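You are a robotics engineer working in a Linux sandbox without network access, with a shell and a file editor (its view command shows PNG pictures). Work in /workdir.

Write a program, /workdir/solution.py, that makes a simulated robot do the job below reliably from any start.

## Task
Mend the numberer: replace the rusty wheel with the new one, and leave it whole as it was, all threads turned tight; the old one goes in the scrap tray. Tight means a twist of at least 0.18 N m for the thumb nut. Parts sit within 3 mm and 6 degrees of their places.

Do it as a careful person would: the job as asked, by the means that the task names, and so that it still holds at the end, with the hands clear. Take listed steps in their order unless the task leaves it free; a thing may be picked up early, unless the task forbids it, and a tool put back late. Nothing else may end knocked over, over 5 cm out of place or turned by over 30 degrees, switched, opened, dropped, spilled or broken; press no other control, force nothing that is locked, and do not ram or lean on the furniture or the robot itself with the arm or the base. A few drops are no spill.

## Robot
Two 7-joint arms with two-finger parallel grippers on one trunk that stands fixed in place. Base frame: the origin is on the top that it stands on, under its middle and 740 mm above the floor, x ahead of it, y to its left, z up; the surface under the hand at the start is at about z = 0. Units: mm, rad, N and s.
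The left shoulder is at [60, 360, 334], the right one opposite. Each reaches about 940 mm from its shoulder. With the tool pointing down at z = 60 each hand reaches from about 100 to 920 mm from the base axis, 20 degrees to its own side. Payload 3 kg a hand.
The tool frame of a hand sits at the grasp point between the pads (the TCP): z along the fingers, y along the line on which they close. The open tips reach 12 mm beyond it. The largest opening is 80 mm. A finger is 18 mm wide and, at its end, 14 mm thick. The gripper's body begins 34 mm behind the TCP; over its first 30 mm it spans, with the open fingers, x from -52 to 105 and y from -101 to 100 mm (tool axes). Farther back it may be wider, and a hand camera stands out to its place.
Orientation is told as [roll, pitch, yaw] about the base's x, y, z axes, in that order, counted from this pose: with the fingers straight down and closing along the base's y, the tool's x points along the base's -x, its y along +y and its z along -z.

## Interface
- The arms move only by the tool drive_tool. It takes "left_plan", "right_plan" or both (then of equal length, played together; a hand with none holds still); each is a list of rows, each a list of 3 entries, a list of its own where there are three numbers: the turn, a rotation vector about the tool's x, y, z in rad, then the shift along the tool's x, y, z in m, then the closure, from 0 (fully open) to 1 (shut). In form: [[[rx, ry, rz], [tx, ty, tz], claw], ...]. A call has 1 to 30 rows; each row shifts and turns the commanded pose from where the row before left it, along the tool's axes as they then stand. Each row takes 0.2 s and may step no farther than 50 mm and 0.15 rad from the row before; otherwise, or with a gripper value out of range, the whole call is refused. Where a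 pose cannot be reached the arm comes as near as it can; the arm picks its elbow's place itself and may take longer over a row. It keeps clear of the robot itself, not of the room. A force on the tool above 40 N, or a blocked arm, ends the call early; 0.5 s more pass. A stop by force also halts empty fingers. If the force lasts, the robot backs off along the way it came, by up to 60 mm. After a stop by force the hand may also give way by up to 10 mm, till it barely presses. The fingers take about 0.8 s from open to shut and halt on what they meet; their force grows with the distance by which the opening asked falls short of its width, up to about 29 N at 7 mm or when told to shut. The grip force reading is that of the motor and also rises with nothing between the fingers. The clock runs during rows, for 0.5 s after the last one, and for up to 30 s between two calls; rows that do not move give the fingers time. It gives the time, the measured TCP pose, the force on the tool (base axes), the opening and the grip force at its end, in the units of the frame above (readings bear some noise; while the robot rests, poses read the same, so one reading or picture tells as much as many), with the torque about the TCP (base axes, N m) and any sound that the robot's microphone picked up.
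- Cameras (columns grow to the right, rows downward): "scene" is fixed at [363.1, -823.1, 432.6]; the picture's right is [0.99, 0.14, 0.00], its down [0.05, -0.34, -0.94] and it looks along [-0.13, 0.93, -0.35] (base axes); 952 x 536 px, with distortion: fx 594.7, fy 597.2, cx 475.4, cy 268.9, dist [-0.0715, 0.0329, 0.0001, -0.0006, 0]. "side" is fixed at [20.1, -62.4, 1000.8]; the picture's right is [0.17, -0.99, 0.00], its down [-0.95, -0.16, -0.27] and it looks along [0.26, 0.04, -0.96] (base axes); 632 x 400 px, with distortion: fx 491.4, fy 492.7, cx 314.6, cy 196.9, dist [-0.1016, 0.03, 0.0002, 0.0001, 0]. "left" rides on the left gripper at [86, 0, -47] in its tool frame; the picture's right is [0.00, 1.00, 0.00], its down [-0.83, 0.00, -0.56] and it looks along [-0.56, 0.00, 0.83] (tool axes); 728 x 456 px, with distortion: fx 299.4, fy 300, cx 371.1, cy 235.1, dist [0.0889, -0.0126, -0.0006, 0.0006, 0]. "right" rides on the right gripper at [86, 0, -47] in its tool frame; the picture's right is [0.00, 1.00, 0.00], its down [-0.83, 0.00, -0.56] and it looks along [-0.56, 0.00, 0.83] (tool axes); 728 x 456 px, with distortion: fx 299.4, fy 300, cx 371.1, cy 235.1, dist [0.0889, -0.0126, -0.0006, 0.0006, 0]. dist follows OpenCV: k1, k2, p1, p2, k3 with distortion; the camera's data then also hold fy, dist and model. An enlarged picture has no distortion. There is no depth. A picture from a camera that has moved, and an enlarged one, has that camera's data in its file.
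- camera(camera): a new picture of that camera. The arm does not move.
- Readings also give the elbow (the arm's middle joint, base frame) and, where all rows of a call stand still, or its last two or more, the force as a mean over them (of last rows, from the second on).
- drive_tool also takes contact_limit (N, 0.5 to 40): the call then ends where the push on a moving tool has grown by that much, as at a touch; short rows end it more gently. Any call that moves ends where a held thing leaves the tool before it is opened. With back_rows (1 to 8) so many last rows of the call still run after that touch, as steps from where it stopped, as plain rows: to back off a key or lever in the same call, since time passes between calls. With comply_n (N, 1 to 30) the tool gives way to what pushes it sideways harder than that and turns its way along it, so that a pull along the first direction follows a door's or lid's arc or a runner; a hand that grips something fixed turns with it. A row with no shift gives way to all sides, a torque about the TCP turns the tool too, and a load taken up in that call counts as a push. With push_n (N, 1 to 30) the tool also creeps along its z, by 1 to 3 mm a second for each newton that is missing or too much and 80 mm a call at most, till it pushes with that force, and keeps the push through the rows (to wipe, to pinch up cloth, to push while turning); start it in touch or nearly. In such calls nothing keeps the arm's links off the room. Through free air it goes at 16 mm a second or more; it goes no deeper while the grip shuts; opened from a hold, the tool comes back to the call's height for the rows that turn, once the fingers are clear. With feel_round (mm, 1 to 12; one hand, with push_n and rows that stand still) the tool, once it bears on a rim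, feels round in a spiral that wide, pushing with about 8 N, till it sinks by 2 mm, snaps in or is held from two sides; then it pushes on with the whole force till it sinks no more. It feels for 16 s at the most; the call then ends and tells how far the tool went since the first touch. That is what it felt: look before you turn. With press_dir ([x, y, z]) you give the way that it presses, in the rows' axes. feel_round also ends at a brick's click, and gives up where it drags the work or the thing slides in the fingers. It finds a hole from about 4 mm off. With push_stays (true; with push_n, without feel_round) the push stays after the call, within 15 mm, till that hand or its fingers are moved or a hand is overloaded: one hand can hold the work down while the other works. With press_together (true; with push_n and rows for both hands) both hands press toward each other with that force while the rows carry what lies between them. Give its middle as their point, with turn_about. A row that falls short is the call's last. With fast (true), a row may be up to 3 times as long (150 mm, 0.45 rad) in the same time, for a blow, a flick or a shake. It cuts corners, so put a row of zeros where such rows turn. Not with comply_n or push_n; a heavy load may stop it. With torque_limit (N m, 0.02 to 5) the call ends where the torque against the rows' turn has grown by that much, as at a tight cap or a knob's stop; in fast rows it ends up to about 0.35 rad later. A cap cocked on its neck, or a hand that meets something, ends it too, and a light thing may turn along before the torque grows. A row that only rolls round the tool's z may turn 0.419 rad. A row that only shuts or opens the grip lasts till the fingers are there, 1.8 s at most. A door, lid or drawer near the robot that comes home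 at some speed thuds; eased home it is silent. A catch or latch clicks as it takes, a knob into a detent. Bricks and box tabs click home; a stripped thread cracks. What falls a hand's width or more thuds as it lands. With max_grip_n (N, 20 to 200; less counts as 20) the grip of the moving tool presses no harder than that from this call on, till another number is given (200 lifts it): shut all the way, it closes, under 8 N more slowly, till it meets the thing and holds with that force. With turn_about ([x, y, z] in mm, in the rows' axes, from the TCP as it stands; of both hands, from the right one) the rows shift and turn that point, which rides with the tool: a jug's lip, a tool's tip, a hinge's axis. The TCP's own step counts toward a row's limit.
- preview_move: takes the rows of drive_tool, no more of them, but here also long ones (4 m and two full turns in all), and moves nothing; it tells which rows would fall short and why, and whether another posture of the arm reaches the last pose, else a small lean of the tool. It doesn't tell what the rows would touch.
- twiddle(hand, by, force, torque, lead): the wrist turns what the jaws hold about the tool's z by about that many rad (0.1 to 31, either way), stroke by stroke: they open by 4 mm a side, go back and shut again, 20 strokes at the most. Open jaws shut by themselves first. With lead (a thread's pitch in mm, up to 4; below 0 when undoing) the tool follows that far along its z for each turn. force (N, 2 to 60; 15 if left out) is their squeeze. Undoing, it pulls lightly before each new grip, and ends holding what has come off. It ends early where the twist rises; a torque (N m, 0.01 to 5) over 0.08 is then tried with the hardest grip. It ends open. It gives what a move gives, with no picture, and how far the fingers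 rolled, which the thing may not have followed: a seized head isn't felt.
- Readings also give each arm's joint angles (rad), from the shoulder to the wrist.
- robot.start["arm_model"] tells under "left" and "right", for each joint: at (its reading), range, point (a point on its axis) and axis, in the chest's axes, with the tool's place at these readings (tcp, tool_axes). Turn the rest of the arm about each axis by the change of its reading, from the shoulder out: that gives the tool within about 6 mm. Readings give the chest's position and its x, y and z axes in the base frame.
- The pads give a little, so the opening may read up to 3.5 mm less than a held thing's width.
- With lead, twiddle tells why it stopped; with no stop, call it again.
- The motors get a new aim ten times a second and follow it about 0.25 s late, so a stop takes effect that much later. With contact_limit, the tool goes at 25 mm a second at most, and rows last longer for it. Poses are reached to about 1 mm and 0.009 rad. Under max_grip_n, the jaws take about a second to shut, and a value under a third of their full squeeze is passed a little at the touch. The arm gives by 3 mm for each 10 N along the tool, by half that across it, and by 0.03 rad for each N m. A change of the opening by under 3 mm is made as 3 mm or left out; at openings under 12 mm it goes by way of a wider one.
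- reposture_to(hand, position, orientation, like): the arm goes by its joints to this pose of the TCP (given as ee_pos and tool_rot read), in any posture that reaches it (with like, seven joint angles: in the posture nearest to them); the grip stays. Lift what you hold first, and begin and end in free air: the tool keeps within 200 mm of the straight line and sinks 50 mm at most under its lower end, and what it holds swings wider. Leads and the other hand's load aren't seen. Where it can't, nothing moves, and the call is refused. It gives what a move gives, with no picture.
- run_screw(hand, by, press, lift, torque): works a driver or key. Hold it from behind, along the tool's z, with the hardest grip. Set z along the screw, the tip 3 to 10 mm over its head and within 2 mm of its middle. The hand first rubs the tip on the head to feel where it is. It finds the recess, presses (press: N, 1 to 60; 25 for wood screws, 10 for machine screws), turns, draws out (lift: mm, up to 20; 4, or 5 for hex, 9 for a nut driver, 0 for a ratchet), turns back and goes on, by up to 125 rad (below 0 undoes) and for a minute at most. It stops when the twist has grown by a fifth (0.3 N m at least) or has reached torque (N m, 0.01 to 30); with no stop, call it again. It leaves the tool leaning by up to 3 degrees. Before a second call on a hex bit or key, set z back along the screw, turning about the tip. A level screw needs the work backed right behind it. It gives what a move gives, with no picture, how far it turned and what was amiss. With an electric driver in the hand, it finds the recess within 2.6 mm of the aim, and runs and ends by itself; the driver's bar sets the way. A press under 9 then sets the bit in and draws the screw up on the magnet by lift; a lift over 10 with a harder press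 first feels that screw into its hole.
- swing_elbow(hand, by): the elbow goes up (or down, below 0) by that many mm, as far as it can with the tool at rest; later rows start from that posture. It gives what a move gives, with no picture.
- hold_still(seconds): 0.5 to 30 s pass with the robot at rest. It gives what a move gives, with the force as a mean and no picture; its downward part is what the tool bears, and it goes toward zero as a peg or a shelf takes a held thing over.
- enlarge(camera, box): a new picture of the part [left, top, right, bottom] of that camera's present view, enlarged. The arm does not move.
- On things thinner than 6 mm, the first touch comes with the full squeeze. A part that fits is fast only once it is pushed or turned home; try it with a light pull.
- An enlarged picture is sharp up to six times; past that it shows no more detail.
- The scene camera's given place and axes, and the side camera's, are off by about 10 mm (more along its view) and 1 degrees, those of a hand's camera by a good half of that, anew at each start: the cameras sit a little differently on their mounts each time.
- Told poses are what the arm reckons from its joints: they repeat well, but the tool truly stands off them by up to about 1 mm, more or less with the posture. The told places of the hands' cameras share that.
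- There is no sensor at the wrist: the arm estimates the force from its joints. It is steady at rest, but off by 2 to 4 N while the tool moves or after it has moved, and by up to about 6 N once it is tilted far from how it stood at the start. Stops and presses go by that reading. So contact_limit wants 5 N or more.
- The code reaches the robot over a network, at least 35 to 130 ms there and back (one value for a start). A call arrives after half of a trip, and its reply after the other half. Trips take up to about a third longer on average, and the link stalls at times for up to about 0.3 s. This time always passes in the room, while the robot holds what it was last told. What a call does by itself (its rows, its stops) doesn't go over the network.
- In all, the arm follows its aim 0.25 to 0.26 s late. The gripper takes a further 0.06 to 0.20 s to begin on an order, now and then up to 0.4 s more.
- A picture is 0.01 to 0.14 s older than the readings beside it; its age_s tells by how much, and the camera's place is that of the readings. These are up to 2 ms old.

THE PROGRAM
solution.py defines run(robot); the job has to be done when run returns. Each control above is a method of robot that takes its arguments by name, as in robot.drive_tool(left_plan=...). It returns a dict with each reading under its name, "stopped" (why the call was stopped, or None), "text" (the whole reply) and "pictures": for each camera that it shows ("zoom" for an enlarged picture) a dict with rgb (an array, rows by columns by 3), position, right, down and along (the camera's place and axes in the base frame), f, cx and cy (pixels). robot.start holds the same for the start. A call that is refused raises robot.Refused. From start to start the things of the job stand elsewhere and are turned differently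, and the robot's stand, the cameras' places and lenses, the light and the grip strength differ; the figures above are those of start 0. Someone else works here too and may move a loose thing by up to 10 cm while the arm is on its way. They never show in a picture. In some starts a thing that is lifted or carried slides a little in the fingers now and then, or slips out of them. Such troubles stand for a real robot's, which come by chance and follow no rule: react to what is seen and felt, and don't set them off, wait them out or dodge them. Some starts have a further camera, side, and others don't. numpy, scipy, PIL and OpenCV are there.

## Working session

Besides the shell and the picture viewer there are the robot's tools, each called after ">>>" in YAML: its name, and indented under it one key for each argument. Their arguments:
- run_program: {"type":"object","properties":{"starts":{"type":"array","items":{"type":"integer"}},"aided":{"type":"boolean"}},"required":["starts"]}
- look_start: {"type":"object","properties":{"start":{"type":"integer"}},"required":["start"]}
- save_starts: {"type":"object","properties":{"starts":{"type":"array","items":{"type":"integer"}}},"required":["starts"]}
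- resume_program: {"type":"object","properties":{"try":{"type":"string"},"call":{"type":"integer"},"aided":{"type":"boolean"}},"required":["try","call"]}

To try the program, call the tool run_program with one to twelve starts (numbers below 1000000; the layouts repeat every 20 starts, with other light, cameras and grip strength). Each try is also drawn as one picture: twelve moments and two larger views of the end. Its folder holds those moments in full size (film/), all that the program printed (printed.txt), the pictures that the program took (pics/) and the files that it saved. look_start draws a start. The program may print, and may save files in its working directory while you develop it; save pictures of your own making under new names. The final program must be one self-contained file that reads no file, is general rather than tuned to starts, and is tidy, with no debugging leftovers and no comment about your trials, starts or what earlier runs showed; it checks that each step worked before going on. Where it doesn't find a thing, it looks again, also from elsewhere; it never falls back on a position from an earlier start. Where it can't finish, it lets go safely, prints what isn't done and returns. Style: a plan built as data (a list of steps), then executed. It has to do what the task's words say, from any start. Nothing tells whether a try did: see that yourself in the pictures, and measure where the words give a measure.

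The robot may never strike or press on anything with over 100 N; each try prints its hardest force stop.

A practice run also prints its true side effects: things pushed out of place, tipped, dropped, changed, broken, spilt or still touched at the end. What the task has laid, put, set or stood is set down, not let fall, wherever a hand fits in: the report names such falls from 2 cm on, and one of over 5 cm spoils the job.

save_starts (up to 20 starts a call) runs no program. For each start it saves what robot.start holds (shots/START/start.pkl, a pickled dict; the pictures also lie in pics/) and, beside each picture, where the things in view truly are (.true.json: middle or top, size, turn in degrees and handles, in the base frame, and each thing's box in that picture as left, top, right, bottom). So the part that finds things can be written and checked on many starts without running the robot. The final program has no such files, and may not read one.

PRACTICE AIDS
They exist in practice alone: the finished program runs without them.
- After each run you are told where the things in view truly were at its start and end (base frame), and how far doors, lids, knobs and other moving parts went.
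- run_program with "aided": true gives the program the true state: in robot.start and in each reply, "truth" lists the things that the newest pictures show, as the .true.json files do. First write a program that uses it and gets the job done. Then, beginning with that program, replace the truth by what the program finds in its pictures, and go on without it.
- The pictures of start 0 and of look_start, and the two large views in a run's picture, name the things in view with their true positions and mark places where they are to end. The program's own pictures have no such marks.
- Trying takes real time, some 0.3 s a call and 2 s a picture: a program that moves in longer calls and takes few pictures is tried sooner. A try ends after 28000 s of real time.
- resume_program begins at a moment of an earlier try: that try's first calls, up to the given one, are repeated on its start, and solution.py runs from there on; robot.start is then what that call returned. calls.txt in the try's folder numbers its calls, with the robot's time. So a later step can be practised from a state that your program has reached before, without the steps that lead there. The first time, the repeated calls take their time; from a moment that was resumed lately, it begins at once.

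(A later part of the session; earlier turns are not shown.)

```bash
cd /workdir/dev; sed -n 1,330p src/e_job.py
```

```text
# ---------------------------------------------------------------- finding a way

HANDOVER = pose(350, -20, 260, roll=-math.pi / 2, lean=-0.6)     # of the left hand


class Mover(Hand):
    """A hand that finds its way through the room."""

    def __init__(self, robot, side, room):
        super().__init__(robot, side)
        outward = 1 if side == "left" else -1
        self.room = room
        self.mid_yaw = -1.7 * outward                # the middle of the wrist's range
        self.neutral = pose(350, 0, 330, lean=0.3, yaw=-0.8 * outward)
        self.rest = pose(480, 280, 540) if side == "left" else pose(360, -450, 550)
        self.other_shoulder = self.arm.points[0] * [1, -1, 1] + [(0, 70, 0), (0, -70, 0), (0, 0, -100), (0, 0, -200)]

    def at(self, place, grip):
        """The hand's pose for a grip, or any other pose, that is given in the frame of a place."""
        return chain(place, grip, self.mid_yaw)

    def in_reach(self, way, margin=0.0):
        """Whether the arm can take all the poses, clear of the room and of the other arm's shoulder."""
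        for p in way:
            joints = self.arm.posture(p, margin)
            if joints is None or any(apart(p, bar) < 30 and np.abs(p - bar)[3:].max() < 0.2 for bar in self.barred):
                return False
            forearm = np.linspace(*self.arm.links(joints)[0][3:5], 7)
            if (self.room.clearance(forearm).min() < 80
                    or np.linalg.norm(self.other_shoulder - forearm[-1], axis=1).min() < 195):
                return False
        return True

    def route(self, goal):
        """The poses of a level way from above or below the hand to above or below the goal, or None."""
        start, body = self.aim, hand_points(self.width, self.load)

        def room(*corners):
            return self.room.room_along(between(corners[0], corners, 15, 0.12), body)

        if not self.in_reach([goal], 0.08):
            return None
        margins = [min(14, room(end) - 3) for end in (start, goal)]
        heights = sorted({start[2], goal[2], 70, 110, 150, 200, 260, 330, 400},
                         key=lambda z: (round(abs(z - start[2]) + abs(z - goal[2])), -z))
        for z in (z for z in heights if z >= min(start[2], goal[2])):
            a, b = at_height(start, z), at_height(goal, z)
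            if room(start, a) > margins[0] and room(b, goal) > margins[1] and (
                    z == start[2] or self.arm.posture(a) is not None):
                for corners in ([b], [np.r_[at_height(self.neutral, z)[:5], (a[5] + b[5]) / 2], b]):
                    way = between(a, corners, 80, 0.4)
                    if room(a, *corners) > 16 and self.in_reach(way):
                        return [a, *way]
        return None

    def visits(self, goals):
        """Go to each of the goals that can be reached."""
        for goal in goals:
            way = self.route(goal)
            if way is not None:
                self.move(way[0])
                for p in way[1:]:
                    self.reposture(p)
                self.move(goal)
                yield goal

    def travel(self, *goals):
        """Go to the first of the goals that can be reached."""
        if next(self.visits(goals), None) is None:
            raise Setback("there is no clear way for the hand")

    def retire(self):
        """Go out of the other hand's way; from the handover, open and draw back first."""
        if np.linalg.norm(self.aim[:3] - HANDOVER[:3]) < 45:
            self.jaws(WHEEL.opening)
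            self.move(chain(self.aim, pose(z=50), self.aim[5]), step=12)
        if tilt(self.aim) > 1:
            for p in between(self.aim, [self.rest], 80, 0.4):
                self.reposture(p)
        elif apart(self.aim, self.rest) > 5:
            self.travel(self.rest)

    def best_grip(self, part, place, grips, need):
        """The roomiest of the grips that the arm can take on the part at that place, or None."""
        body, options = hand_points(part.kind.opening), []
        for grip in grips:
            way = [raised(self.at(place, grip), dz) for dz in (0, 10, 25, 50, 90, 140)]
            room = self.room.room_along(way, body, [part])
            if room > need and self.in_reach(way[::5], 0.15):
                options.append((3 * abs(way[0][5] - self.mid_yaw) + 12 * abs(grip[4]) - 3 * min(room, 15), grip))
        return min(options, key=lambda option: option[0])[1] if options else None

    def close_on(self, part, grip):
        self.move(self.at(chain(part.pose, pose(z=20)), grip), step=20)
        if self.touch(self.at(part.pose, grip), 8) > 2.5:
            raise Setback(f"the fingers met something above the {part.name}")
        if abs(self.jaws(0) - part.kind.width) > 2:
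            raise Setback(f"the fingers did not close on the {part.name}")
        part.held = inverse(grip)
        part.held[[0, 2]] = chain(inverse(self.pose), part.pose)[[0, 2]]
        part.state, self.load = "held", part

    def unload(self):
        """Count the held part as lost until it has been seen again."""
        part, self.load = self.load, None
        part.pose, part.state = chain(self.pose, part.held), "lost"

    def let_go(self, opening):
        self.unload()
        self.jaws(opening)
        self.move(raised(self.aim, 35), step=12)

    def set_down(self, place, doubt):
        """Lay the held part on the table, going slowly from doubt (mm) above it."""
        goal = self.at(place, inverse(self.load.held))
        self.travel(raised(goal, 40))
        self.move(raised(goal, doubt), step=15)
        self.lower(goal[2] - 4, 6)
        self.let_go(self.load.kind.opening)


# ---------------------------------------------------------------- the job

TIGHT = 0.3                          # N m asked of the wrist, well over the 0.18 needed
LOOKOUTS = [pose(400, 70, 400, lean=0.4), pose(400, -70, 400, lean=0.4),
            pose(340, -200, 400, lean=0.55), pose(480, -60, 400, lean=0.6),
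            pose(480, 90, 400, lean=0.6), pose(340, 180, 400, lean=0.55), pose(250, 0, 400, lean=0.5)]
ROUND_THE_NUMBERER = [pose(z=240, lean=0.6), pose(z=145), pose(-45, 0, 130, lean=-0.2),
                      pose(0, 45, 130, lean=-0.2, yaw=-1.57), pose(z=145, yaw=-1.57), pose(z=145, yaw=-3.14),
                      pose(z=200, lean=0.3, yaw=-3.6), pose(z=150, lean=LEAN, yaw=-2.2)]
PARKING = np.array([(x, y, 5.0) for x in range(160, 600, 25) for y in range(-350, 401, 25)])


class Job:
    """The steps of the job. Each goes on from the state that it finds, so it can be tried again."""

    def __init__(self, robot):
        self.wheels = [Part(f"wheel {k + 1}", WHEEL, pose(z=STACK_FOOT + k * WHEEL_HEIGHT, yaw=math.pi))
                       for k in range(WHEEL_COUNT)]
        self.bridge = Part("bridge", BRIDGE, pose(z=BRIDGE_SEAT))
        self.nut = Part("thumb nut", NUT, pose(z=NUT_SEAT))
        self.spare = Part("new wheel", WHEEL, None, "lost")
        self.room = Room([*self.wheels, self.bridge, self.nut, self.spare])
        self.hand, self.helper = Mover(robot, "left", self.room), Mover(robot, "right", self.room)
        self.eyes = Eyes(self.hand, self.room)
        self.overview = None

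    # ---- taking and leaving

    def free_place(self, holder):
        """Where to lay a held part: with room round it, and so that a good grip can take it again."""
        room, part = self.room, holder.load
        kind, now = part.kind, [inverse(part.held)]
        gaps = room.clearance(PARKING) - apart(kind.high, kind.middle)
        costs = [apart(point, room.numberer) - 0.8 * min(gap, 80)
                 - 2 * min(apart(point, self.helper.arm.points[0]), 330)
                 + 3 * max(point[1] - 100, 0) * (holder is self.helper) for point, gap in zip(PARKING, gaps)]
        options = sorted((cost + 25 * abs(turn), gap, *point[:2], turn)
                         for point, gap, cost in zip(PARKING, gaps, costs) for turn in FLAT * np.arange(-4, 6))
        for then, (least_gap, need) in itertools.product((part.good_grips, kind.grips), ((35, 15), (10, 6))):
            for _, _, x, y, turn in (option for option in options if option[1] > least_gap):
                place = chain(pose(x, y, yaw=room.home(part)[5] + turn), pose(-kind.middle[0]))
                if all(hand.best_grip(part, place, grips, need) is not None
                       for hand, grips in ((holder, now), (self.hand, then))):
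                    return place
        raise GiveUp("there is no free place on the table")

    def confirm(self, part, place):
        seen = self.eyes.sight(part, place, 10)
        if seen is None:
            part.state = "lost"
            raise Setback(f"the {part.name} is not where it was")
        part.pose, part.state = at_height(seen, place[2]), "loose"

    def way_out(self, part):
        """The pose of shut fingers on top of a hemmed-in part, and the shift that takes it into the open."""
        hand, room, kind = self.hand, self.room, part.kind
        outline, body = np.vstack([solid.points for solid in part.shape]), hand_points(0)
        hemmed = min(room.room_along([raised(part.pose, 1)], outline, [part]), 4) - 1
        touches = [hand.at(part.pose, chain(pose(kind.middle[0]), grip(k * TURN / 12, lean, z=kind.high[2])))
                   for lean in LEANS for k in range(12)]
        touches = [p for p in touches if room.room_along([p, raised(p, 25), raised(p, 60)], body, [part]) > 3
                   and hand.in_reach([p, raised(p, 60)], 0.1)]
        for need, length in itertools.product((10, 4), (30, 60, 100)):
            for shift in (pose(*xy) for xy in polygon(length, 16)):
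                steps = between(pose(), [shift], 8, 1)
                if room.room_along([raised(part.pose, 1) + step for step in steps], outline, [part]) > hemmed:
                    touch = next((p for p in touches if room.room_along(p + steps, body, [part]) > 3
                                  and hand.in_reach([p + shift], 0.1)), None)
                    if touch is not None and hand.best_grip(part, part.pose + shift, kind.grips, need) is not None:
                        return touch, shift
        return None

    def drag(self, part, touch, shift):
        hand = self.hand
        hand.jaws(0)
        hand.travel(raised(touch, 40))
        hand.move(raised(touch, 15))
        hand.lower(touch[2] - 4)
        part.state = "lost"
        hand.press(between(hand.aim, [hand.aim, hand.aim + shift], 5, 1))
        hand.move(raised(hand.aim, 50), step=12)
        self.locate(part)

    def pick(self, part):
        """Pick up a loose part: with a good grip if there is room, and if need be after dragging it clear."""
        hand = self.hand

        def grip_with(*needs):
            return next((g for g in (hand.best_grip(part, part.pose, *need) for need in needs) if g is not None), None)

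        chosen = grip_with((part.good_grips, 4), (part.kind.grips, 4))
        if chosen is None:
            way = self.way_out(part)
            if way is not None:
                self.drag(part, *way)
            chosen = grip_with((part.good_grips, 4), (part.kind.grips, -3))
        if chosen is None:
            part.state = "lost"
            raise Setback(f"there is no room to take the {part.name}")
        hand.jaws(part.kind.opening)
        hand.travel(raised(hand.at(part.pose, chosen), 35))
        self.confirm(part, part.pose)
        hand.close_on(part, chosen)
        hand.move(raised(hand.aim, 40), step=12)

    def lift_off(self, part):
        hand, grip = self.hand, part.kind.seat_grips[0]
        hover = at_height(hand.at(part.pose, grip), 150)
        hand.jaws(part.kind.opening)
        hand.travel(hover)
        hand.close_on(part, grip)
        if part.kind is NUT:
            part.state, hand.load = "askew", None
            if "come off" not in self.twirl(-31, lead=-PITCH):
                raise Setback("the thumb nut has not come off")
            part.state, hand.load, hand.opening = "held", part, 0
            hand.move(raised(hand.aim, 15), step=5)
            self.unwind(hover)
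        else:
            hand.move(raised(hand.aim, STUD_TIP + 4 - part.pose[2]), step=8)
            hand.move(raised(hand.aim, 22))

    def twirl(self, by, **options):
        """Turn the nut until the wrist tells of a stop."""
        stops = (self.hand.twiddle(by=by, force=20, **options) for _ in range(6))
        return next((stop for stop in stops if stop), "")

    def unwind(self, goal):
        """After turning the nut, lift the hand and bring the arm back to the goal's posture."""
        self.hand.move(at_height(self.hand.aim, 200))
        self.hand.reposture(at_height(goal, 200))

    def take(self, part):
        if part.state in ("seated", "askew"):
            self.lift_off(part)
        elif part.state == "loose":
            self.pick(part)

    def park(self, part):
        doubt = 12 if self.eyes.in_hand(part) else 30
        place = self.free_place(self.hand)
        self.hand.set_down(place, doubt)
        self.confirm(part, place)

    def turn_over(self, part):
        """Pass the held part to the right hand, which takes it from below and lays it down."""
        hand, helper, kind = self.hand, self.helper, part.kind
        hand.travel(HANDOVER)
        self.eyes.in_hand(part)
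        grip, across = kind.grips[0], inverse(part.held)[5] + (math.pi / 2 if kind is NUT else 2 * FLAT)
        part.pose = chain(chain(hand.pose, part.held), pose(z=kind.high[2], roll=math.pi, yaw=across + grip[5]))
        helper.jaws(kind.opening)
        helper.travel(helper.at(chain(part.pose, pose(z=70)), grip))
        helper.close_on(part, grip)
        part.overturned, hand.load = False, None
        self.relieve_helper()
        self.locate(part)

    def relieve_helper(self):
        """Have the right hand lay down what it holds and go out of the way."""
        if self.helper.load:
            self.hand.retire()
            self.helper.set_down(self.free_place(self.helper), 20)
        self.helper.retire()

    def note_on_spindle(self, part, seen):
        """Record a part that has been seen on the spindle, at home or not."""
        home = self.room.home(part)
        turn = {WHEEL: wrap(seen[5] - home[5], FLAT), BRIDGE: wrap(seen[5] - home[5]), NUT: 0.0}[part.kind]
        if abs(seen[2] - home[2]) < 2.5 and abs(turn) < 0.06 and not part.unread:
            part.state, part.pose = "seated", home
        else:
            part.state, part.pose = "askew", np.r_[seen[:3], 0, 0, home[5] + turn]

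    def slip_on(self, part, seat):
        """Lower the held part over the spindle to its seat, feeling for the way where it rests."""
        hand = self.hand
        goal = self.hand.at(seat, inverse(part.held))
        tip = raised(goal, STUD_TIP - seat[2])
        hand.reposture(raised(tip, 24))
        hand.move(raised(tip, 5), step=10)
        play = 1.6 if part.kind is NUT else 6
        for _ in range(6):
            if hand.lower(goal[2] - 2, 8) < goal[2] + play or hand.feel(3) < goal[2] + play:
                return hand.pose[2] > goal[2] - 1.8 or hand.lower(goal[2] - 6, 8) > goal[2] - 5
            if apart(hand.aim, goal) > 4:
                hand.move(raised(hand.aim, 3), at_height(goal, hand.aim[2] + 3), step=4)
        return False

    # ---- the steps

    def clear_view(self):
        self.helper.move(at_height(self.helper.aim, 480), self.helper.rest)
        self.helper.reposture(self.helper.rest)
        self.hand.move(at_height(self.hand.aim, 420), LOOKOUTS[0])

    def survey(self):
        room, views = self.room, []
        for _ in self.hand.visits(LOOKOUTS):
            room.place_numberer(None)
            views.append(self.eyes.view())
            if room.leaflet is None and len(views) > 1:
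                self.overview = views[-2:]
                room.leaflet = self.eyes.find_leaflet(*self.overview)
            if room.leaflet is not None or len(views) > 3:
                place = self.eyes.find_numberer(views[-1])
                if place is not None:
                    room.place_numberer(place)
                    return
```

```bash
cd /workdir/dev; sed -n 331,800p src/e_job.py; cat src/z_log.py src/y_flip.py
```

```text
        raise Setback("the numberer is not in sight")

    def inspect(self):
        room, eyes = self.room, self.eyes
        if room.numberer is None:
            self.survey()
        views = [eyes.view(carry(room.numberer, (20, 0, 75)), 66)
                 for _ in self.hand.visits([self.hand.at(room.numberer, p) for p in ROUND_THE_NUMBERER])]
        place = eyes.calibrate(views) if len(views) > 4 else None
        if place is None:
            self.survey()
            raise Setback("the numberer could not be measured")
        room.place_numberer(place)
        room.leaflet = eyes.find_leaflet(*self.overview) or room.leaflet
        if not eyes.read_stack(views, self.wheels):
            raise Setback("the wheels could not be told apart")
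        room.place_numberer(place)
        self.spare.seat = next(wheel.seat for wheel in self.wheels if wheel.rusty)

    def locate(self, part):
        """Find a lost part again, on the spindle or wherever else it lies."""
        if part.state != "lost":
            return
        room, eyes = self.room, self.eyes
        part.unread = part.kind is WHEEL and not part.rusty
        if part.pose is not None and part.pose[2] > STACK_FOOT - 5:
            self.hand.travel(self.hand.at(room.numberer, pose(z=165, lean=0.5, yaw=-0.6)))
            seen = eyes.on_spindle(part)
            if seen is not None:
                return self.note_on_spindle(part, seen)
        self.hand.jaws(80)
        for _ in self.hand.visits(sorted(LOOKOUTS, key=lambda p: apart(p, self.hand.aim))):
            view = eyes.view()
            tray = eyes.find_tray(view)
            room.tray = room.tray if tray is None else tray
            seen = eyes.search(part, view) if room.tray is not None else None
            if seen is not None:
                part.pose, part.state = seen, "loose"
                return
        raise Setback(f"the {part.name} is not in sight")

    def lay_aside(self, part):
        self.locate(part)
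        if part.state != "loose":
            self.take(part)
            self.park(part)

    def in_tray(self, part):
        x, y, z = carry(inverse(self.room.tray), carry(part.pose, part.kind.middle))
        return part.state == "loose" and abs(x) < 52 and abs(y) < 37 and z < 20

    def sight_tray(self, lean):
        """Look at the tray from above, and tell whether it stands where it was thought to."""
        before = self.room.tray
        self.hand.travel(*(self.hand.at(pose(*before[:2], yaw=yaw), pose(72, 0, 190, lean=lean))
                      for yaw in (-0.6, -1.2, -1.8, -2.4, -3.0, 0.0)))
        seen = self.eyes.find_tray(self.eyes.view())
        self.room.tray = before if seen is None else seen
        return seen is not None and apart(seen, before) < 8 and abs(wrap(seen[5] - before[5], math.pi)) < 0.12

    def tray_pose(self, part):
        """The hand's pose for standing the held wheel on the tray's floor, tipped a little if it must be."""
        room, body = self.room, hand_points(54)
        rim = carry(part.held, np.c_[polygon(24, 20), np.zeros(20)])
        yaws = sorted(np.arange(-3, 1, 0.25), key=lambda yaw: abs(yaw - self.hand.aim[5]))
        for need, y, x, tip, yaw in itertools.product((12, 7), (0, -12, 12), (0, -22, 22), (0, 0.15, 0.3, -0.25), yaws):
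            goal = pose(lean=inverse(part.held)[4] - tip, yaw=yaw)
            points = carry(goal, rim)
            goal[:3] = carry(room.tray, (x, y, TRAY_FLOOR)) - [*points[:, :2].mean(0), points[:, 2].min()]
            if (room.room_along([raised(goal, dz) for dz in (8, 15, 30, 55)], body) > need
                    and self.hand.in_reach([goal, raised(goal, 60)], 0.2)):
                return goal
        raise Setback("the scrap tray is out of reach")

    def scrap(self, part):
        hand = self.hand
        self.locate(part)
        if not self.in_tray(part):
            self.take(part)
            if not any(self.sight_tray(max(inverse(part.held)[4], 0.4)) for _ in range(4)):
                raise Setback("the scrap tray is not in sight")
            self.eyes.in_hand(part)
            goal = self.tray_pose(part)
            self.hand.travel(raised(goal, 60))
            hand.move(raised(goal, 36))
            if hand.lower(goal[2] - 4, 6) > goal[2] + 6:
                raise Setback("the wheel met the tray's rim")
            hand.let_go(54)
            self.confirm(part, np.r_[part.pose[:2], TRAY_FLOOR, 0, 0, part.pose[5]])
            self.sight_tray(0.6)
            if not self.in_tray(part):
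                raise Setback("the rusty wheel lies outside the tray")
        part.state = "scrapped"

    def ready_for_seat(self, part):
        """Whether the part is held the right way round for its seat."""
        now = matrix(inverse(part.held))
        return not part.unread and not part.overturned and any(
            Rotation.from_matrix(now[:3, :3].T @ matrix(grip)[:3, :3]).magnitude() < 0.1
            and np.linalg.norm(now[:3, 3] - grip[:3]) < 5 for grip in part.kind.seat_grips)

    def seat_of(self, part):
        home = self.room.home(part)
        return np.r_[home[:2], THREAD_START, 0, 0, home[5] + part.held[5]] if part.kind is NUT else home

    def fit(self, part):
        hand = self.hand
        self.locate(part)
        if part.state == "seated":
            return
        for _ in range(5):
            self.take(part)
            if part.overturned and tilt(part.held) < 0.1:
                self.turn_over(part)
                continue
            if self.ready_for_seat(part):
                self.hand.travel(self.hand.at(at_height(self.seat_of(part), STUD_TIP + 24), inverse(part.held)))
                if self.eyes.in_hand(part) and self.ready_for_seat(part):
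                    break
            self.park(part)
        else:
            raise Setback(f"the {part.name} could not be taken the right way round")
        hover = hand.aim
        if not self.slip_on(part, self.seat_of(part)):
            hand.move(at_height(hand.aim, hover[2]), step=8)
            self.park(part)
            raise Setback(f"the {part.name} did not go onto the spindle")
        if part.kind is NUT:
            part.state, part.pose, hand.load = "lost", self.room.home(part), None
            self.twirl(31, lead=PITCH, torque=0.1)
            hand.jaws(NUT.opening)
            self.unwind(hover)
        else:
            hand.let_go(part.kind.opening)
        hand.move(at_height(hand.aim, 150))
        seen = self.eyes.sight(part, self.room.home(part), 3, SEATED)
        if seen is not None:
            self.note_on_spindle(part, seen)
        if part.state != "seated":
            raise Setback(f"the {part.name} does not sit in its place")

    def tighten(self, nut):
        hand = self.hand
        self.fit(nut)
        goal = self.hand.at(nut.pose, NUT.seat_grips[0])
        hand.jaws(NUT.opening)
        self.hand.travel(raised(goal, 35))
        hand.move(raised(goal, 13))
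        hand.lower(goal[2])
        stop = self.twirl(4, torque=TIGHT)
        hand.jaws(NUT.opening)
        self.unwind(goal)
        slipped_at = re.search(r"at about ([\d.]+) N m", stop)
        if "rose to the torque" not in stop and not (slipped_at and float(slipped_at[1]) > 0.22):
            raise Setback("the thumb nut is not tight yet")
        self.hand.travel(self.hand.neutral)

    # ---- carrying out a plan

    def back_off(self):
        """After a setback, bring the hands into free air."""
        for hand in (self.hand, self.helper):
            if hand.load and hand.width < hand.load.kind.width - 8:
                hand.unload()
        self.relieve_helper()
        hand = self.hand
        if not hand.load and hand.width < 40:
            hand.jaws(44)
        elif not hand.load and hand.opening < hand.width:
            hand.jaws(hand.width + 12)
        if hand.aim[2] < 180:
            hand.move(at_height(hand.aim, 180), step=10)

    def attempt(self, step, *parts):
        for tries in range(8):
            try:
                if tries:
                    self.back_off()
                if tries > 1:
                    self.hand.travel(self.hand.neutral)
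                return step(*parts)
            except (Setback, self.hand.robot.Refused) as trouble:
                reason = str(trouble)
                print(f"Again, as {reason}.")
        raise GiveUp(reason)

    def carry_out(self, plan):
        for number, (_, step, *parts) in enumerate(plan):
            try:
                self.attempt(step, *parts)
            except GiveUp as trouble:
                print(f"Not done, as {trouble}:", "; ".join(words for words, *_ in plan[number:]))
                self.stand_down()
                return False
        return True

    def stand_down(self):
        """Put down what the hand holds, and move it clear as far as that is possible."""
        for step in (self.back_off, lambda: self.hand.load and self.park(self.hand.load), self.back_off):
            with contextlib.suppress(Setback, GiveUp, self.hand.robot.Refused):
                step()


def preparation(job):
    return [("clear the view", job.clear_view),
            ("find the numberer", job.survey),
            ("measure it and find its rusty wheel", job.inspect),
            ("find the new wheel and the scrap tray, to begin the repair", job.locate, job.spare)]


def repair(job):
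    level = next(k for k, wheel in enumerate(job.wheels) if wheel.rusty)
    above = [*job.wheels[level + 1:], job.bridge, job.nut]
    return [*((f"take off the {part.name}", job.lay_aside, part) for part in reversed(above)),
            ("scrap the rusty wheel", job.scrap, job.wheels[level]),
            *((f"put on the {part.name}", job.fit, part) for part in (job.spare, *above)),
            ("tighten the thumb nut", job.tighten, job.nut)]


def run(robot):
    job = Job(robot)
    if job.carry_out(preparation(job)) and job.carry_out(repair(job)):
        print("Done: the numberer is mended and the rusty wheel lies in the scrap tray.")


# ---- dev logging
import pickle as _pk
np.set_printoptions(precision=2, suppress=True, linewidth=200)
_N = [0]
def dev_keep(tag, pic, hand, truth):
    d = {k: v for k, v in pic.items() if k != "rgb"}
    d.update(png=cv2.imencode(".png", pic["rgb"])[1], tag=tag, hand=hand.pose, width=hand.width, truth=truth, clock=hand.reply["clock"],
             held=None if hand.load is None else hand.load.held)
    _pk.dump(d, open("p%03d.pkl" % _N[0], "wb")); _N[0] += 1
_LOG = open("moves.txt", "w"); _OUT = open("out.txt", "w"); _print = print
def print(*a, **k):
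    if "file" in k: return _print(*a, **k)
    _print(*a, file=_OUT, flush=True); _print("#", *a, file=_LOG, flush=True)
    if str(a[0]).startswith(("GIVE", "SLIP", "SETB", "DONE", "Not", "Done", "Again")): _print(*a)
def _logged(name):
    f = getattr(Hand, name)
    def g(self, *a, **k):
        try: return f(self, *a, **k)
        finally:
            r = self.reply; e = self.pose - self.aim; L = self.load
            tr = [(t["centre"], t["yaw"], t["tilt"]) for t in r.get("truth", []) if L and "centre" in t and np.linalg.norm(np.array(t["centre"]) - self.pose[:3]) < 25]
            print(r["clock"], name + "R" * (self.side == "right"), list(k), self.aim, "err", e[:3], (e[3:] * 1000).round(), "F", r[self.side + "_ft_force"], "w", self.width, "E", np.round(r[self.side + "_elbow"]), "Q", np.array(self.reading("joint angles")), (r["stopped"] or "")[:150],
                  [(k2, v) for k2, v in r.items() if not k2.startswith(("left", "right", "chest", "truth", "text", "pictures", "stop", "clock", "arm_"))] or "", tr or "", file=_LOG, flush=True)
    setattr(Hand, name, g)
for _n in ("drive", "twiddle", "reposture"): _logged(_n)
if "Job" in globals():
    _view = Eyes.view; _TRUTH = [[]]
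    def _v(self, point=None, half=0.0):
        R = self.hand.robot; e = R.enlarge
        class W:
            def __getattr__(s, k): return getattr(R, k)
            def enlarge(s, **k):
                r = e(**k); _TRUTH[0] = r.get("truth", []); return r
        self.hand.robot = W()
        try: v = _view(self, point, half)
        finally: self.hand.robot = R
        import sys; tag = sys._getframe(1).f_code.co_name
        if tag == "close_up": tag = sys._getframe(2).f_code.co_name
        print("   pic", _N[0], tag); dev_keep(tag, {**v.picture, "mount": self.mount}, self.hand, _TRUTH[0]); return v
    Eyes.view = _v
    def _traced(cls, name):
        f = getattr(cls, name)
        def g(self, *a, **k):
            P = [x for x in a if isinstance(x, Part)]
            if cls is Job: print("STEP", name, *[(p.name, p.state, "unread" * p.unread) for p in P], self.hand.reply["clock"])
            h = P[0].held if P else None; r = f(self, *a, **k)
            if name == "in_hand": print("   in_hand", r, (P[0].held - h) * [1, 1, 1, 57, 57, 57], "unread" * P[0].unread)
            elif name == "calibrate": print("   calibrate", r, self.mount)
            elif name == "fit" and cls is Eyes: print("   fit", r[0], round(r[1], 2), "OVER" * P[0].overturned, "from", a[2][[0, 1, 2, 5]])
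            elif cls is Eyes or r is not None: print("   ", name, r if name != "find_leaflet" else r and r[0])
            return r
        setattr(cls, name, g)
    for _n in "survey inspect locate lay_aside scrap fit tighten pick park lift_off drag turn_over slip_on back_off twirl".split(): _traced(Job, _n)
    for _n in "find_leaflet find_numberer find_tray calibrate read_stack fit in_hand".split(): _traced(Eyes, _n)
    _ds = digit_shift
    def digit_shift(flats):
        flats = list(flats); s, w = np.zeros(10), 1e-6
        for k, q, p in flats:
            s += q * np.roll([cv2.matchTemplate(np.sqrt(p.mean(-1)).astype(np.float32), d, cv2.TM_CCOEFF_NORMED).max() for d in DIGITS], -k); w += q
        print("   digits", len(flats), s.argmax(), np.sort(s)[-2:] / w); return _ds(flats)


def run(robot):
    job = Job(robot)
    def flip(part):
        part.unread = part.kind is WHEEL
        job.locate(part); job.take(part); job.turn_over(part)
    job.carry_out(preparation(job)); plan = repair(job)
    plan[3:3] = [("flip", flip, job.nut), ("flip", flip, job.wheels[4])]
    job.carry_out(plan) and print("Done")
```

```bash
cd /workdir/dev; cat src/d_eyes.py; cat mock.py; cat sub.py
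```

```text
# ---------------------------------------------------------------- digits

def arc(y, radius, start=0, end=360, tall=1.0):
    angles = np.radians(np.linspace(start, end, 18))
    return list(zip(radius * np.cos(angles), y + tall * radius * np.sin(angles)))


def drawn(stroke):
    """A digit's stroke (mm) as a picture with 4 pixels to the mm."""
    picture = np.zeros((96, 56), np.uint8)
    cv2.polylines(picture, [np.rint(np.multiply(stroke, 8) + (27.5, 47.5)).astype(np.int32)], False, 255, 11)
    return cv2.GaussianBlur(cv2.resize(picture.astype(np.float32), (28, 48), interpolation=cv2.INTER_AREA), (0, 0), 1)


NINE = arc(1.9, 2.55, -20, 340) + [(0.9, -2.6), (-1.7, -4.8)]
DIGITS = [drawn(stroke) for stroke in (
    arc(0, 2.5, tall=1.75),
    [(-1.7, 2.7), (0.2, 4.7), (0.2, -4.5)],
    arc(2.3, 2.35, 170, -40) + [(-2.6, -4.5), (2.6, -4.5)],
    arc(2.25, 2.2, 150, -90) + arc(-2.2, 2.45, 90, -155),
    [(1.2, -4.5), (1.2, 4.7), (-2.8, -1.8), (2.6, -1.8)],
    [(2.2, 4.2), (-1.9, 4.2)] + arc(-2, 2.55, 135, -150),
    np.negative(NINE),
    [(-2.5, 4.4), (2.5, 4.4), (-0.8, -4.5)],
    arc(2.3, 2.1, -90, 270) + arc(-2.15, 2.45, 90, 450),
    NINE)]
FACE = np.stack(np.meshgrid(23.0, np.arange(-6.625, 6.7, 0.25), np.arange(0.525, 8.3, 0.25)), -1)[:, 0]


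def facing_flats(view, place, others):
    """The flats of a wheel that show well: number, how squarely they are seen, and their picture."""
    for k in range(10):
        points = carry(place, carry(pose(yaw=k * FLAT), FACE))
        sight = view.eye - points.mean((0, 1))
        square = sight @ matrix(chain(place, pose(yaw=k * FLAT)))[:3, 0] / np.linalg.norm(sight)
        if square > 0.42 and view.shows(points[4::9, 4::8].reshape(-1, 3), others).all():
            yield k, square, view.colours(points)


def digit_shift(flats):
    """By how many digits the flats' print is ahead of their numbers, or None if that is unclear."""
    scores, weight = np.zeros(10), 1e-6
    for k, square, picture in flats:
        grey = np.sqrt(picture.mean(-1)).astype(np.float32)
        scores += square * np.roll([cv2.matchTemplate(grey, d, cv2.TM_CCOEFF_NORMED).max() for d in DIGITS], -k)
        weight += square
    second, best = np.sort(scores)[-2:] / weight
    return int(scores.argmax()) if best > 0.4 and best > second + 0.1 else None


def rustiness(colours):
    red, _, blue = np.median(colours.reshape(-1, 3), 0)
    return math.log((red + 2) / (blue + 2))


# ---------------------------------------------------------------- finding things

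SURE = 0.52                          # the share of a shape's edges that has to show
LEVEL = (4, 4, 0.4, 0.003, 0.003, 0.2)           # how far a fit may change a pose
SEATED = (1.5, 1.5, 1.5, 0.003, 0.003, 0.2)
FREE = (4, 4, 4, 0.1, 0.1, 0.2)
MOUNT_SPREAD = (6, 6, 6, 10, 10, 10)


def crossings(a, b):
    """The points that both views show, placed where their rays cross."""
    sift = cv2.SIFT_create(contrastThreshold=0.02)
    (keys_a, marks_a), (keys_b, marks_b) = (
        sift.detectAndCompute(cv2.cvtColor(view.rgb, cv2.COLOR_RGB2GRAY), None) for view in (a, b))
    pairs = cv2.BFMatcher(crossCheck=True).match(marks_a, marks_b)
    u, v = a.rays([keys_a[p.queryIdx].pt for p in pairs]), b.rays([keys_b[p.trainIdx].pt for p in pairs])
    normal = np.cross(u, v)
    size = np.linalg.norm(normal, axis=1) + 1e-9
    depth = (np.cross(b.eye - a.eye, v) * normal).sum(1) / size ** 2
    return (a.eye + u * depth[:, None])[(np.abs(normal @ (b.eye - a.eye)) < 4 * size) & (depth > 150)]


def is_red(view):
    return view.rgb[..., 0] > 1.7 * view.rgb[..., 1] + 8


class Eyes:
    """Finds things with the camera on the hand."""

    def __init__(self, hand, room):
        self.hand, self.room = hand, room
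        self.mount, self.rust_limit = np.zeros(6), None
        picture = hand.robot.start["pictures"][hand.side]
        self.lens, self.bulge = View(picture, hand.pose, hand.width, self.mount), picture["dist"][0]

    def view(self, point=None, half=0.0):
        """A new picture: all of it, or enlarged to reach half (mm) from the point."""
        lens = self.lens
        middle = reach = lens.size / 2
        if point is not None:
            twin = carry(chain(lens.hand_pose, inverse(self.hand.pose)), point)
            flat = (lens.project(twin, self.mount) - lens.centre) / lens.f
            reach = reach * np.clip(half * lens.scale(twin) / reach[1], 0.17, 1)
            middle = np.clip(lens.centre + lens.f * flat * (1 + self.bulge * flat @ flat), reach, lens.size - reach)
        box = [int(v) for v in (*(middle - reach), *(middle + reach))]
        picture = self.hand.robot.enlarge(camera=self.hand.side, box=box)["pictures"]["zoom"]
        return View(picture, self.hand.pose, self.hand.width, self.mount)

    def covers(self, without=(), margin=0.0):
        """All that can stand between the camera and a thing."""
        boxes, load = self.room.boxes(without), self.hand.load
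        if load and load not in without:
            boxes.append((chain(self.hand.pose, load.held), load.kind.low, load.kind.high))
        return [([block(low, high, margin)], place) for place, low, high in boxes]

    def find_leaflet(self, a, b):
        """The leaflet's box, from the print that lies on a slope; its unseen ends count in full."""
        a.mount = b.mount = self.mount
        points = crossings(a, b)
        points = points[(points[:, 2] > 15) & (points[:, 2] < 290)]
        page = points[:0]
        for yaw in np.arange(-1.3, 1.3, 0.015):
            foot = points @ [math.cos(yaw), math.sin(yaw), -1 / math.tan(LEAFLET_SLOPE)]
            page = max([page, *(points[np.abs(foot - f) < 4] for f in foot)], key=len)
        if len(page) < 20:
            return None
        normal = np.linalg.svd(page - page.mean(0), full_matrices=False)[2][2]
        turn = pose(yaw=math.atan(normal[1] / normal[0]))
        ahead, across, up = carry(inverse(turn), page).T
        foot = np.median(ahead - up / math.tan(LEAFLET_SLOPE))
        (length, width), (right, left) = LEAFLET_SIZE, np.sort(across)[[1, -2]]
        return (chain(turn, pose(foot, lean=-LEAFLET_SLOPE)), (-8, left - width, -400), (length, right + width, 0))

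    def find_numberer(self, view):
        covers, ring = self.covers(), np.c_[polygon(9, 12), np.zeros(12)]
        for peak in view.peaks(view.busy * ~is_red(view), 100, self.covers(margin=20))[:3]:
            close = self.view(peak[:3], 120)
            place, _ = close.match(NUMBERER_SHAPE, [chain(peak + pose(yaw=yaw), pose(-17))
                                                    for yaw in np.arange(0, TURN, 0.12)], 35, LEVEL, covers)
            for guess in (place, chain(place, pose(38, yaw=math.pi))):
                place, share = close.match(NUMBERER_SHAPE, [guess], 30, LEVEL, covers)
                nut, bridge = (np.median(close.colours(carry(place, ring + at))[:, 0])
                               for at in ((0, 0, NUT_SEAT + 16), (POST, 0, NUT_SEAT)))
                if share > SURE and nut < 0.8 * bridge:
                    return at_height(place, 0) * [1, 1, 1, 0, 0, 1]
        return None

    def find_tray(self, view):
        covers, red = self.covers(["tray"]), is_red(view)
        for peak in view.peaks(red, 100, covers)[:1]:
            guesses = [peak + pose(yaw=yaw) for yaw in np.arange(0, math.pi, 0.1)]
            place, share = view.silhouette(red).match(TRAY_SHAPE, guesses, 35, LEVEL, covers)
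            if share > SURE:
                return at_height(place, 0)
        return None

    def calibrate(self, views):
        """Fit the camera's mount and the numberer's place to views of it from all round."""
        rough, middle = self.room.numberer, (21, 0, NUT_SEAT)
        tower = [block((-25, -25, STACK_FOOT), (25, 25, 117)), block((0, -15, BRIDGE_SEAT), (60, 15, NUT_SEAT))]
        spread = np.r_[MOUNT_SPREAD, 10, 10, 0.5, 0.05, [0.25] * 3 * len(views)]

        def sightings(x):
            for view, wobble in zip(views, x[10:].reshape(-1, 3)):
                view.mount, numberer = x[:6], rough + pose(*(x[6:9] + wobble), yaw=x[9])
                nut = (NUT.shape, raised(numberer, NUT_SEAT))
                yield view, x[:6], BRIDGE.shape, raised(numberer, BRIDGE_SEAT), [nut]
                yield view, x[:6], *nut, []
                yield view, x[:6], BASE_SHAPE, numberer, [(tower, numberer)]

        def slides(x):
            return [view.slide(shape, place, 36, others)
                    for view, _, shape, place, others in sightings(x) if shape is BRIDGE.shape]

        def misses(y, first, seen):
            point = carry(rough + pose(*y[6:]), middle)
            return np.concatenate([(y - first) / spread[:8]] + [
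                (view.project(point, y[:6]) - pixel) / (0.7 * view.scale(point)) for view, pixel in zip(views, seen)])

        x = np.zeros(len(spread))
        along = np.eye(len(x))[2]
        for _ in range(2):
            x = max((x + z * along for z in range(-30, 31, 6)), key=lambda x: sum(score for score, _ in slides(x)))
            seen = [view.project(carry(at_height(slid, 0), middle)) for view, (_, slid) in zip(views, slides(x))]
            x[:8] = least_squares(misses, x[:8], loss="soft_l1", args=(x[:8].copy(), seen)).x
        x = settle(x, spread, sightings, (14, 10, 7, 5, 3, 3))
        shares = [view.agreement(*rest).mean() for view, _, *rest in sightings(x) if rest[0] is BRIDGE.shape]
        if min(shares) < 0.45 or np.mean(shares) < SURE:
            return None
        self.mount = x[:6]
        return at_height(rough + pose(*x[6:8], yaw=x[9]), 0)

    def read_stack(self, views, wheels):
        """Note which of the wheels is rusty and how their digits stand."""
        covers = self.covers(wheels)
        flats = [[flat for view in views for flat in facing_flats(view, wheel.pose, covers)] for wheel in wheels]
        if not all(flats):
            return False
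        rust = [rustiness(np.array([picture for _, _, picture in seen])) for seen in flats]
        shift = digit_shift(sum(flats, []))
        second, most = sorted(rust)[-2:]
        if shift is None or most < second + 0.2:
            return False
        self.rust_limit = (most + second) / 2
        for wheel, level in zip(wheels, rust):
            wheel.rusty = level > self.rust_limit
            wheel.seat[5] -= shift * FLAT
        return True

    def close_up(self, part, place, margin):
        return self.view(carry(place, part.kind.middle), 0.4 * (part.kind.high[0] - part.kind.low[0]) + margin + 21)

    def fit(self, view, part, place, turns, radius, spread):
        """The part's pose near that place, turned by any of the turns, and how surely it is there."""
        kind, covers, overturned = part.kind, self.covers([part], -0.5), part.overturned
        guesses = [part.turned(place, turn) for turn in (turns if kind is not NUT else [0])]
        place, share = view.match(part.shape, guesses, radius, spread, covers)
        if place[2] < STACK_FOOT - 5 and kind is BRIDGE:         # only its holes tell its ends apart
            for _ in range(2):
                other_way = view.match(kind.shape, [part.turned(place, math.pi)], 3, spread, covers)
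                place, share = max((place, share), other_way, key=lambda fit: fit[1])
        elif place[2] < STACK_FOOT - 5:
            other_way = view.match(kind.lying(not overturned), guesses, radius, spread, covers)
            if other_way[1] > share + 0.04:
                (place, share), overturned = other_way, not overturned
        face = view.colours(carry(place, np.c_[polygon(12 if kind is NUT else 19, 20), np.full(20, kind.middle[2])]))
        if kind is not BRIDGE and (rustiness(face) > self.rust_limit) != part.rusty:
            share = 0.0
        if share > SURE:
            part.overturned = overturned
        return place, share

    def sight(self, part, place, radius, spread=LEVEL):
        """The part's pose if it lies about as at that place, or else None."""
        place, share = self.fit(self.close_up(part, place, radius), part, place, np.arange(-4, 5) * 0.04, radius, spread)
        return place if share > SURE else None

    def on_spindle(self, part):
        """The pose of a part that has dropped back onto the spindle, or None."""
        home = self.room.home(part)
        levels = {WHEEL: (home[2], BRIDGE_SEAT - 1), BRIDGE: (home[2], 103), NUT: (home[2], THREAD_START)}[part.kind]
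        view = self.close_up(part, at_height(home, levels[1]), 12)
        fits = [self.fit(view, part, at_height(home, z), part.kind.yaws, 4, FREE) for z in levels]
        fits = [(share, place) for place, share in fits
                if share > SURE and apart(place, home) < 5 and place[2] > home[2] - 4]
        return max(fits, key=lambda fit: fit[0])[1] if fits else None

    def search(self, part, view):
        """Look closely at all that the view shows on the table, then on the base and in the tray."""
        room, kind = self.room, part.kind
        places = [(peak, 25) for peak in view.peaks(view.busy, 30, self.covers(margin=6))[:6]]
        places += [(chain(room.numberer, pose(18, z=BASE_TOP)), 60), (raised(room.tray, TRAY_FLOOR), 60)]
        for place, radius in places:
            place = chain(place, pose(-kind.middle[0]))
            close = self.close_up(part, place, radius)
            place, share = self.fit(close, part, place, kind.yaws, radius, LEVEL)
            if share > SURE:
                return place
        return None

    def in_hand(self, part):
        """See how the part sits in the fingers now, and read its digits if they are unknown."""
        hand, kind, shape = self.hand, part.kind, part.shape
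        expected = chain(hand.pose, part.held)
        view = self.view(carry(expected, kind.middle), 46)
        ahead, _, up = carry(part.held, kind.middle) - carry(inverse(hand.pose), view.eye)
        ray = pose(lean=math.atan2(-up, ahead))

        def held(x):
            return chain(pose(*carry(ray, x[:3]), lean=x[3]), part.held)

        slid = chain(inverse(hand.pose), view.slide(shape, expected, 8)[1])
        across = carry(inverse(ray), (slid - part.held)[:3])[2]
        spread = (0.1, 0.3, 3, 0.005) if kind is NUT else (3, 0.5, 3, 0.06)     # the pads hide the nut's width
        x = settle((0, 0, across, 0), spread, lambda x: [(view, self.mount, shape, chain(hand.pose, held(x)), ())],
                   (14, 10, 7, 5, 3, 3))
        place = chain(hand.pose, held(x))
        agreement = view.agreement(shape, place)
        if agreement.sum() <= SURE * len(agreement):
            return False
        part.held = held(x)
        shift = digit_shift(facing_flats(view, place, ())) if part.unread and not part.overturned else None
        if shift is not None:
            part.held, part.unread = chain(part.held, pose(yaw=-shift * FLAT)), False
        return True


"""Planning only: perfect motion, true places."""
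from vlib import *
import collections,io
exec(compile(open('/workdir/dev/src/e_job.py').read(),'e_job','exec'))
LAY=pickle.load(open('lay.pkl','rb')) if os.path.exists('lay.pkl') else None
if LAY is None:
    LAY=[]
    for run in SUR:
        P=pics(run,'survey'); E=FakeEyes(Room(parts())); V=[E.use(p) for p in P]
        sp=[q for p in P for q in tposes(p,'wheel') if q[2]<3]
        LAY.append(dict(leaflet=E.find_leaflet(*V),N=pose(*tposes(P[0],'thumb nut')[0][:2]),tray=ttray(P),spare=sp[0]))
    pickle.dump(LAY,open('lay.pkl','wb'))
S=pickle.load(open('/workdir/shots/0/start.pkl','rb'))
class Robot:
    start=S
    class Refused(Exception): pass
class MHand(Mover):
    calls=0; w=80.
    def __init__(s,robot,side,room):
        s.aim=pose(*S[side+'_ee_pos']); a=s.aim; super().__init__(robot,side,room); s.aim=a
    pose=property(lambda s:s.aim); width=property(lambda s:s.w)
    def drive(s,way,**k):
        s.aim=way[-1]; W.calls+=1; W.tick(s); s.check_load()
    def reposture(s,goal):
        if s.arm.posture(goal) is None: raise Setback('a pose is out of reach')
        s.drive([goal])
    def touch(s,goal,force): s.drive([goal]); return 0
    def press(s,way,**k):
        p=min(W.true,key=lambda p:apart(carry(W.true[p],p.kind.middle),s.aim)); W.true[p]=W.true[p]+way[-1]-s.aim; W.log.append('drag'); s.drive(way)
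    def lower(s,z,force=7):
        s.drive([at_height(s.aim,z+(2 if s.load and z>30 else 4 if s.load else 0))]); return s.aim[2]
    def jaws(s,o):
        s.opening=s.w=o
        if W.carried and s is W.by: W.true[W.carried]=chain(s.aim,W.rel); W.carried=None
        if o==0:
            if W.carried: W.true[W.carried]=W.carried.pose; W.over.discard(W.carried); W.log.append('handover')
            p=min(W.true,key=lambda p:np.linalg.norm(carry(W.true[p],p.kind.middle)-s.aim[:3]))
            if np.linalg.norm(carry(W.true[p],p.kind.middle)-s.aim[:3])>25: return 0
            W.by=s; s.w=p.kind.width; W.carried=p; W.rel=chain(inverse(s.aim),W.true[p])
        return s.w
    def twiddle(s,by,**k):
        if by>0: W.carried=None; W.true[W.job.nut]=W.job.room.home(W.job.nut)
        return 'come off' if by<0 else 'rose to the torque'
class World:
    def __init__(w,job,L,rng,events):
        w.job,w.L,w.rng,w.calls,w.carried,w.events,w.log=job,L,rng,0,None,events,[]
        w.true={p:chain(L['N'],p.seat) for p in job.room.parts if p.seat is not None}; w.true[job.spare]=pose(*L['spare'][:2],yaw=rng.uniform(0,TURN)); w.tray=L['tray']
        w.sights=0; w.over=set(); w.by=None
    def spot(w,part,near,r):
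        room=Room([Part('',p.kind,None,'loose',q) for p,q in w.true.items() if p is not part]); room.numberer,room.tray,room.leaflet=w.L['N'],w.tray,w.L['leaflet']
        for _ in range(500):
            a=w.rng.uniform(0,TURN); d=w.rng.uniform(r/3,r); q=pose(near[0]+d*math.cos(a),near[1]+d*math.sin(a),yaw=w.rng.uniform(0,TURN))
            if room.clearance(carry(q,box_points(part.kind.low,part.kind.high))).min()>GAP and np.abs(carry(inverse(w.tray),q[:3])[:2]).max()>60: return q
        return w.true[part]
    def tick(w,h):
        if w.carried and h.load and h is w.by and h.aim[2]>90 and w.events and w.rng.random()<.02 and (apart(h.aim,w.L['N'])>40):
            w.events-=1; p=w.carried; w.true[p]=w.spot(p,h.aim,60); w.carried=None; h.w=0; p.kind is not BRIDGE and w.rng.random()<.4 and w.over.add(p); w.log.append(('slip',p.name,w.true[p][[0,1,5]].round(1).tolist()))
class MEyes:
    def __init__(s,hand,room): s.hand,s.room=hand,room
    def view(s,*a): return None
    def find_leaflet(s,*a): return W.L['leaflet']
    def find_numberer(s,v): return W.L['N']
    def find_tray(s,v): return W.tray
    def calibrate(s,v): W.views=len(v); return W.L['N']
    def read_stack(s,v,wheels): wheels[2].rusty=True; return True
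    def blur(s,part,place):
        q=W.true[part].copy(); part.overturned=part in W.over
        if part.kind is WHEEL: q[5]=place[5]+wrap(q[5]-place[5],FLAT)
        return q
    def sight(s,part,place,radius,spread=None):
        if part.state=='loose' and W.events and W.rng.random()<.15:
            W.events-=1; W.true[part]=W.spot(part,W.true[part],100); W.log.append(('moved',part.name,W.true[part][[0,1,5]].round(1).tolist()))
        return s.blur(part,place) if apart(W.true[part],place)<radius else None
    def on_spindle(s,part): return None
    def search(s,part,v): return s.blur(part,pose())
    def in_hand(s,part):
        if part.unread and not part.overturned and inverse(part.held)[4]<.3: part.held,part.unread=W.rel.copy(),False
        return True
Mover,Eyes=MHand,MEyes
GAP=float(os.environ.get('GAP',15))
def one(k,seed,events,verbose=False):
    global W
    job=Job(Robot); W=World(job,LAY[k],np.random.default_rng(seed*100+k),events); out=io.StringIO(); t=time.time()
    with contextlib.redirect_stdout(sys.stdout if verbose else out): ok=job.carry_out(preparation(job)) and job.carry_out(repair(job))
    bad=[l[:70] for l in out.getvalue().splitlines() if 'has left' not in l and 'not where' not in l]
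    good=ok and all(apart(W.true[p],W.L['N'])<1 and abs(wrap(W.true[p][5]-math.pi))<.1 for p in job.wheels[3:]+[job.spare])
    if bad or not good or (os.environ.get('V') and ('drag' in W.log or 'handover' in W.log)) or W.views<7 or verbose: print(k,seed,'OK' if good else 'FAIL',W.calls,W.views,'%.0fs'%(time.time()-t),W.log,dict(collections.Counter(bad)),flush=True)
    return good,W.calls,time.time()-t
if __name__=='__main__':
    R=np.array([one(k,seed,int(sys.argv[1])) for seed in range(int(sys.argv[2]),int(sys.argv[3])) for k in range(20)]); print('mean',R.mean(0),'max',R.max(0))
def sub(f,*pairs):
    s=open('/workdir/dev/src/'+f).read()
    for a,b in pairs:
        if isinstance(a,tuple):
            i=s.index(a[0]); j=s.index(a[1],i) if a[1] else len(s); s=s[:i]+b+s[j:]
        else:
            assert s.count(a)==1,(f,a,s.count(a)); s=s.replace(a,b)
    open('/workdir/dev/src/'+f,'w').write(s)
```

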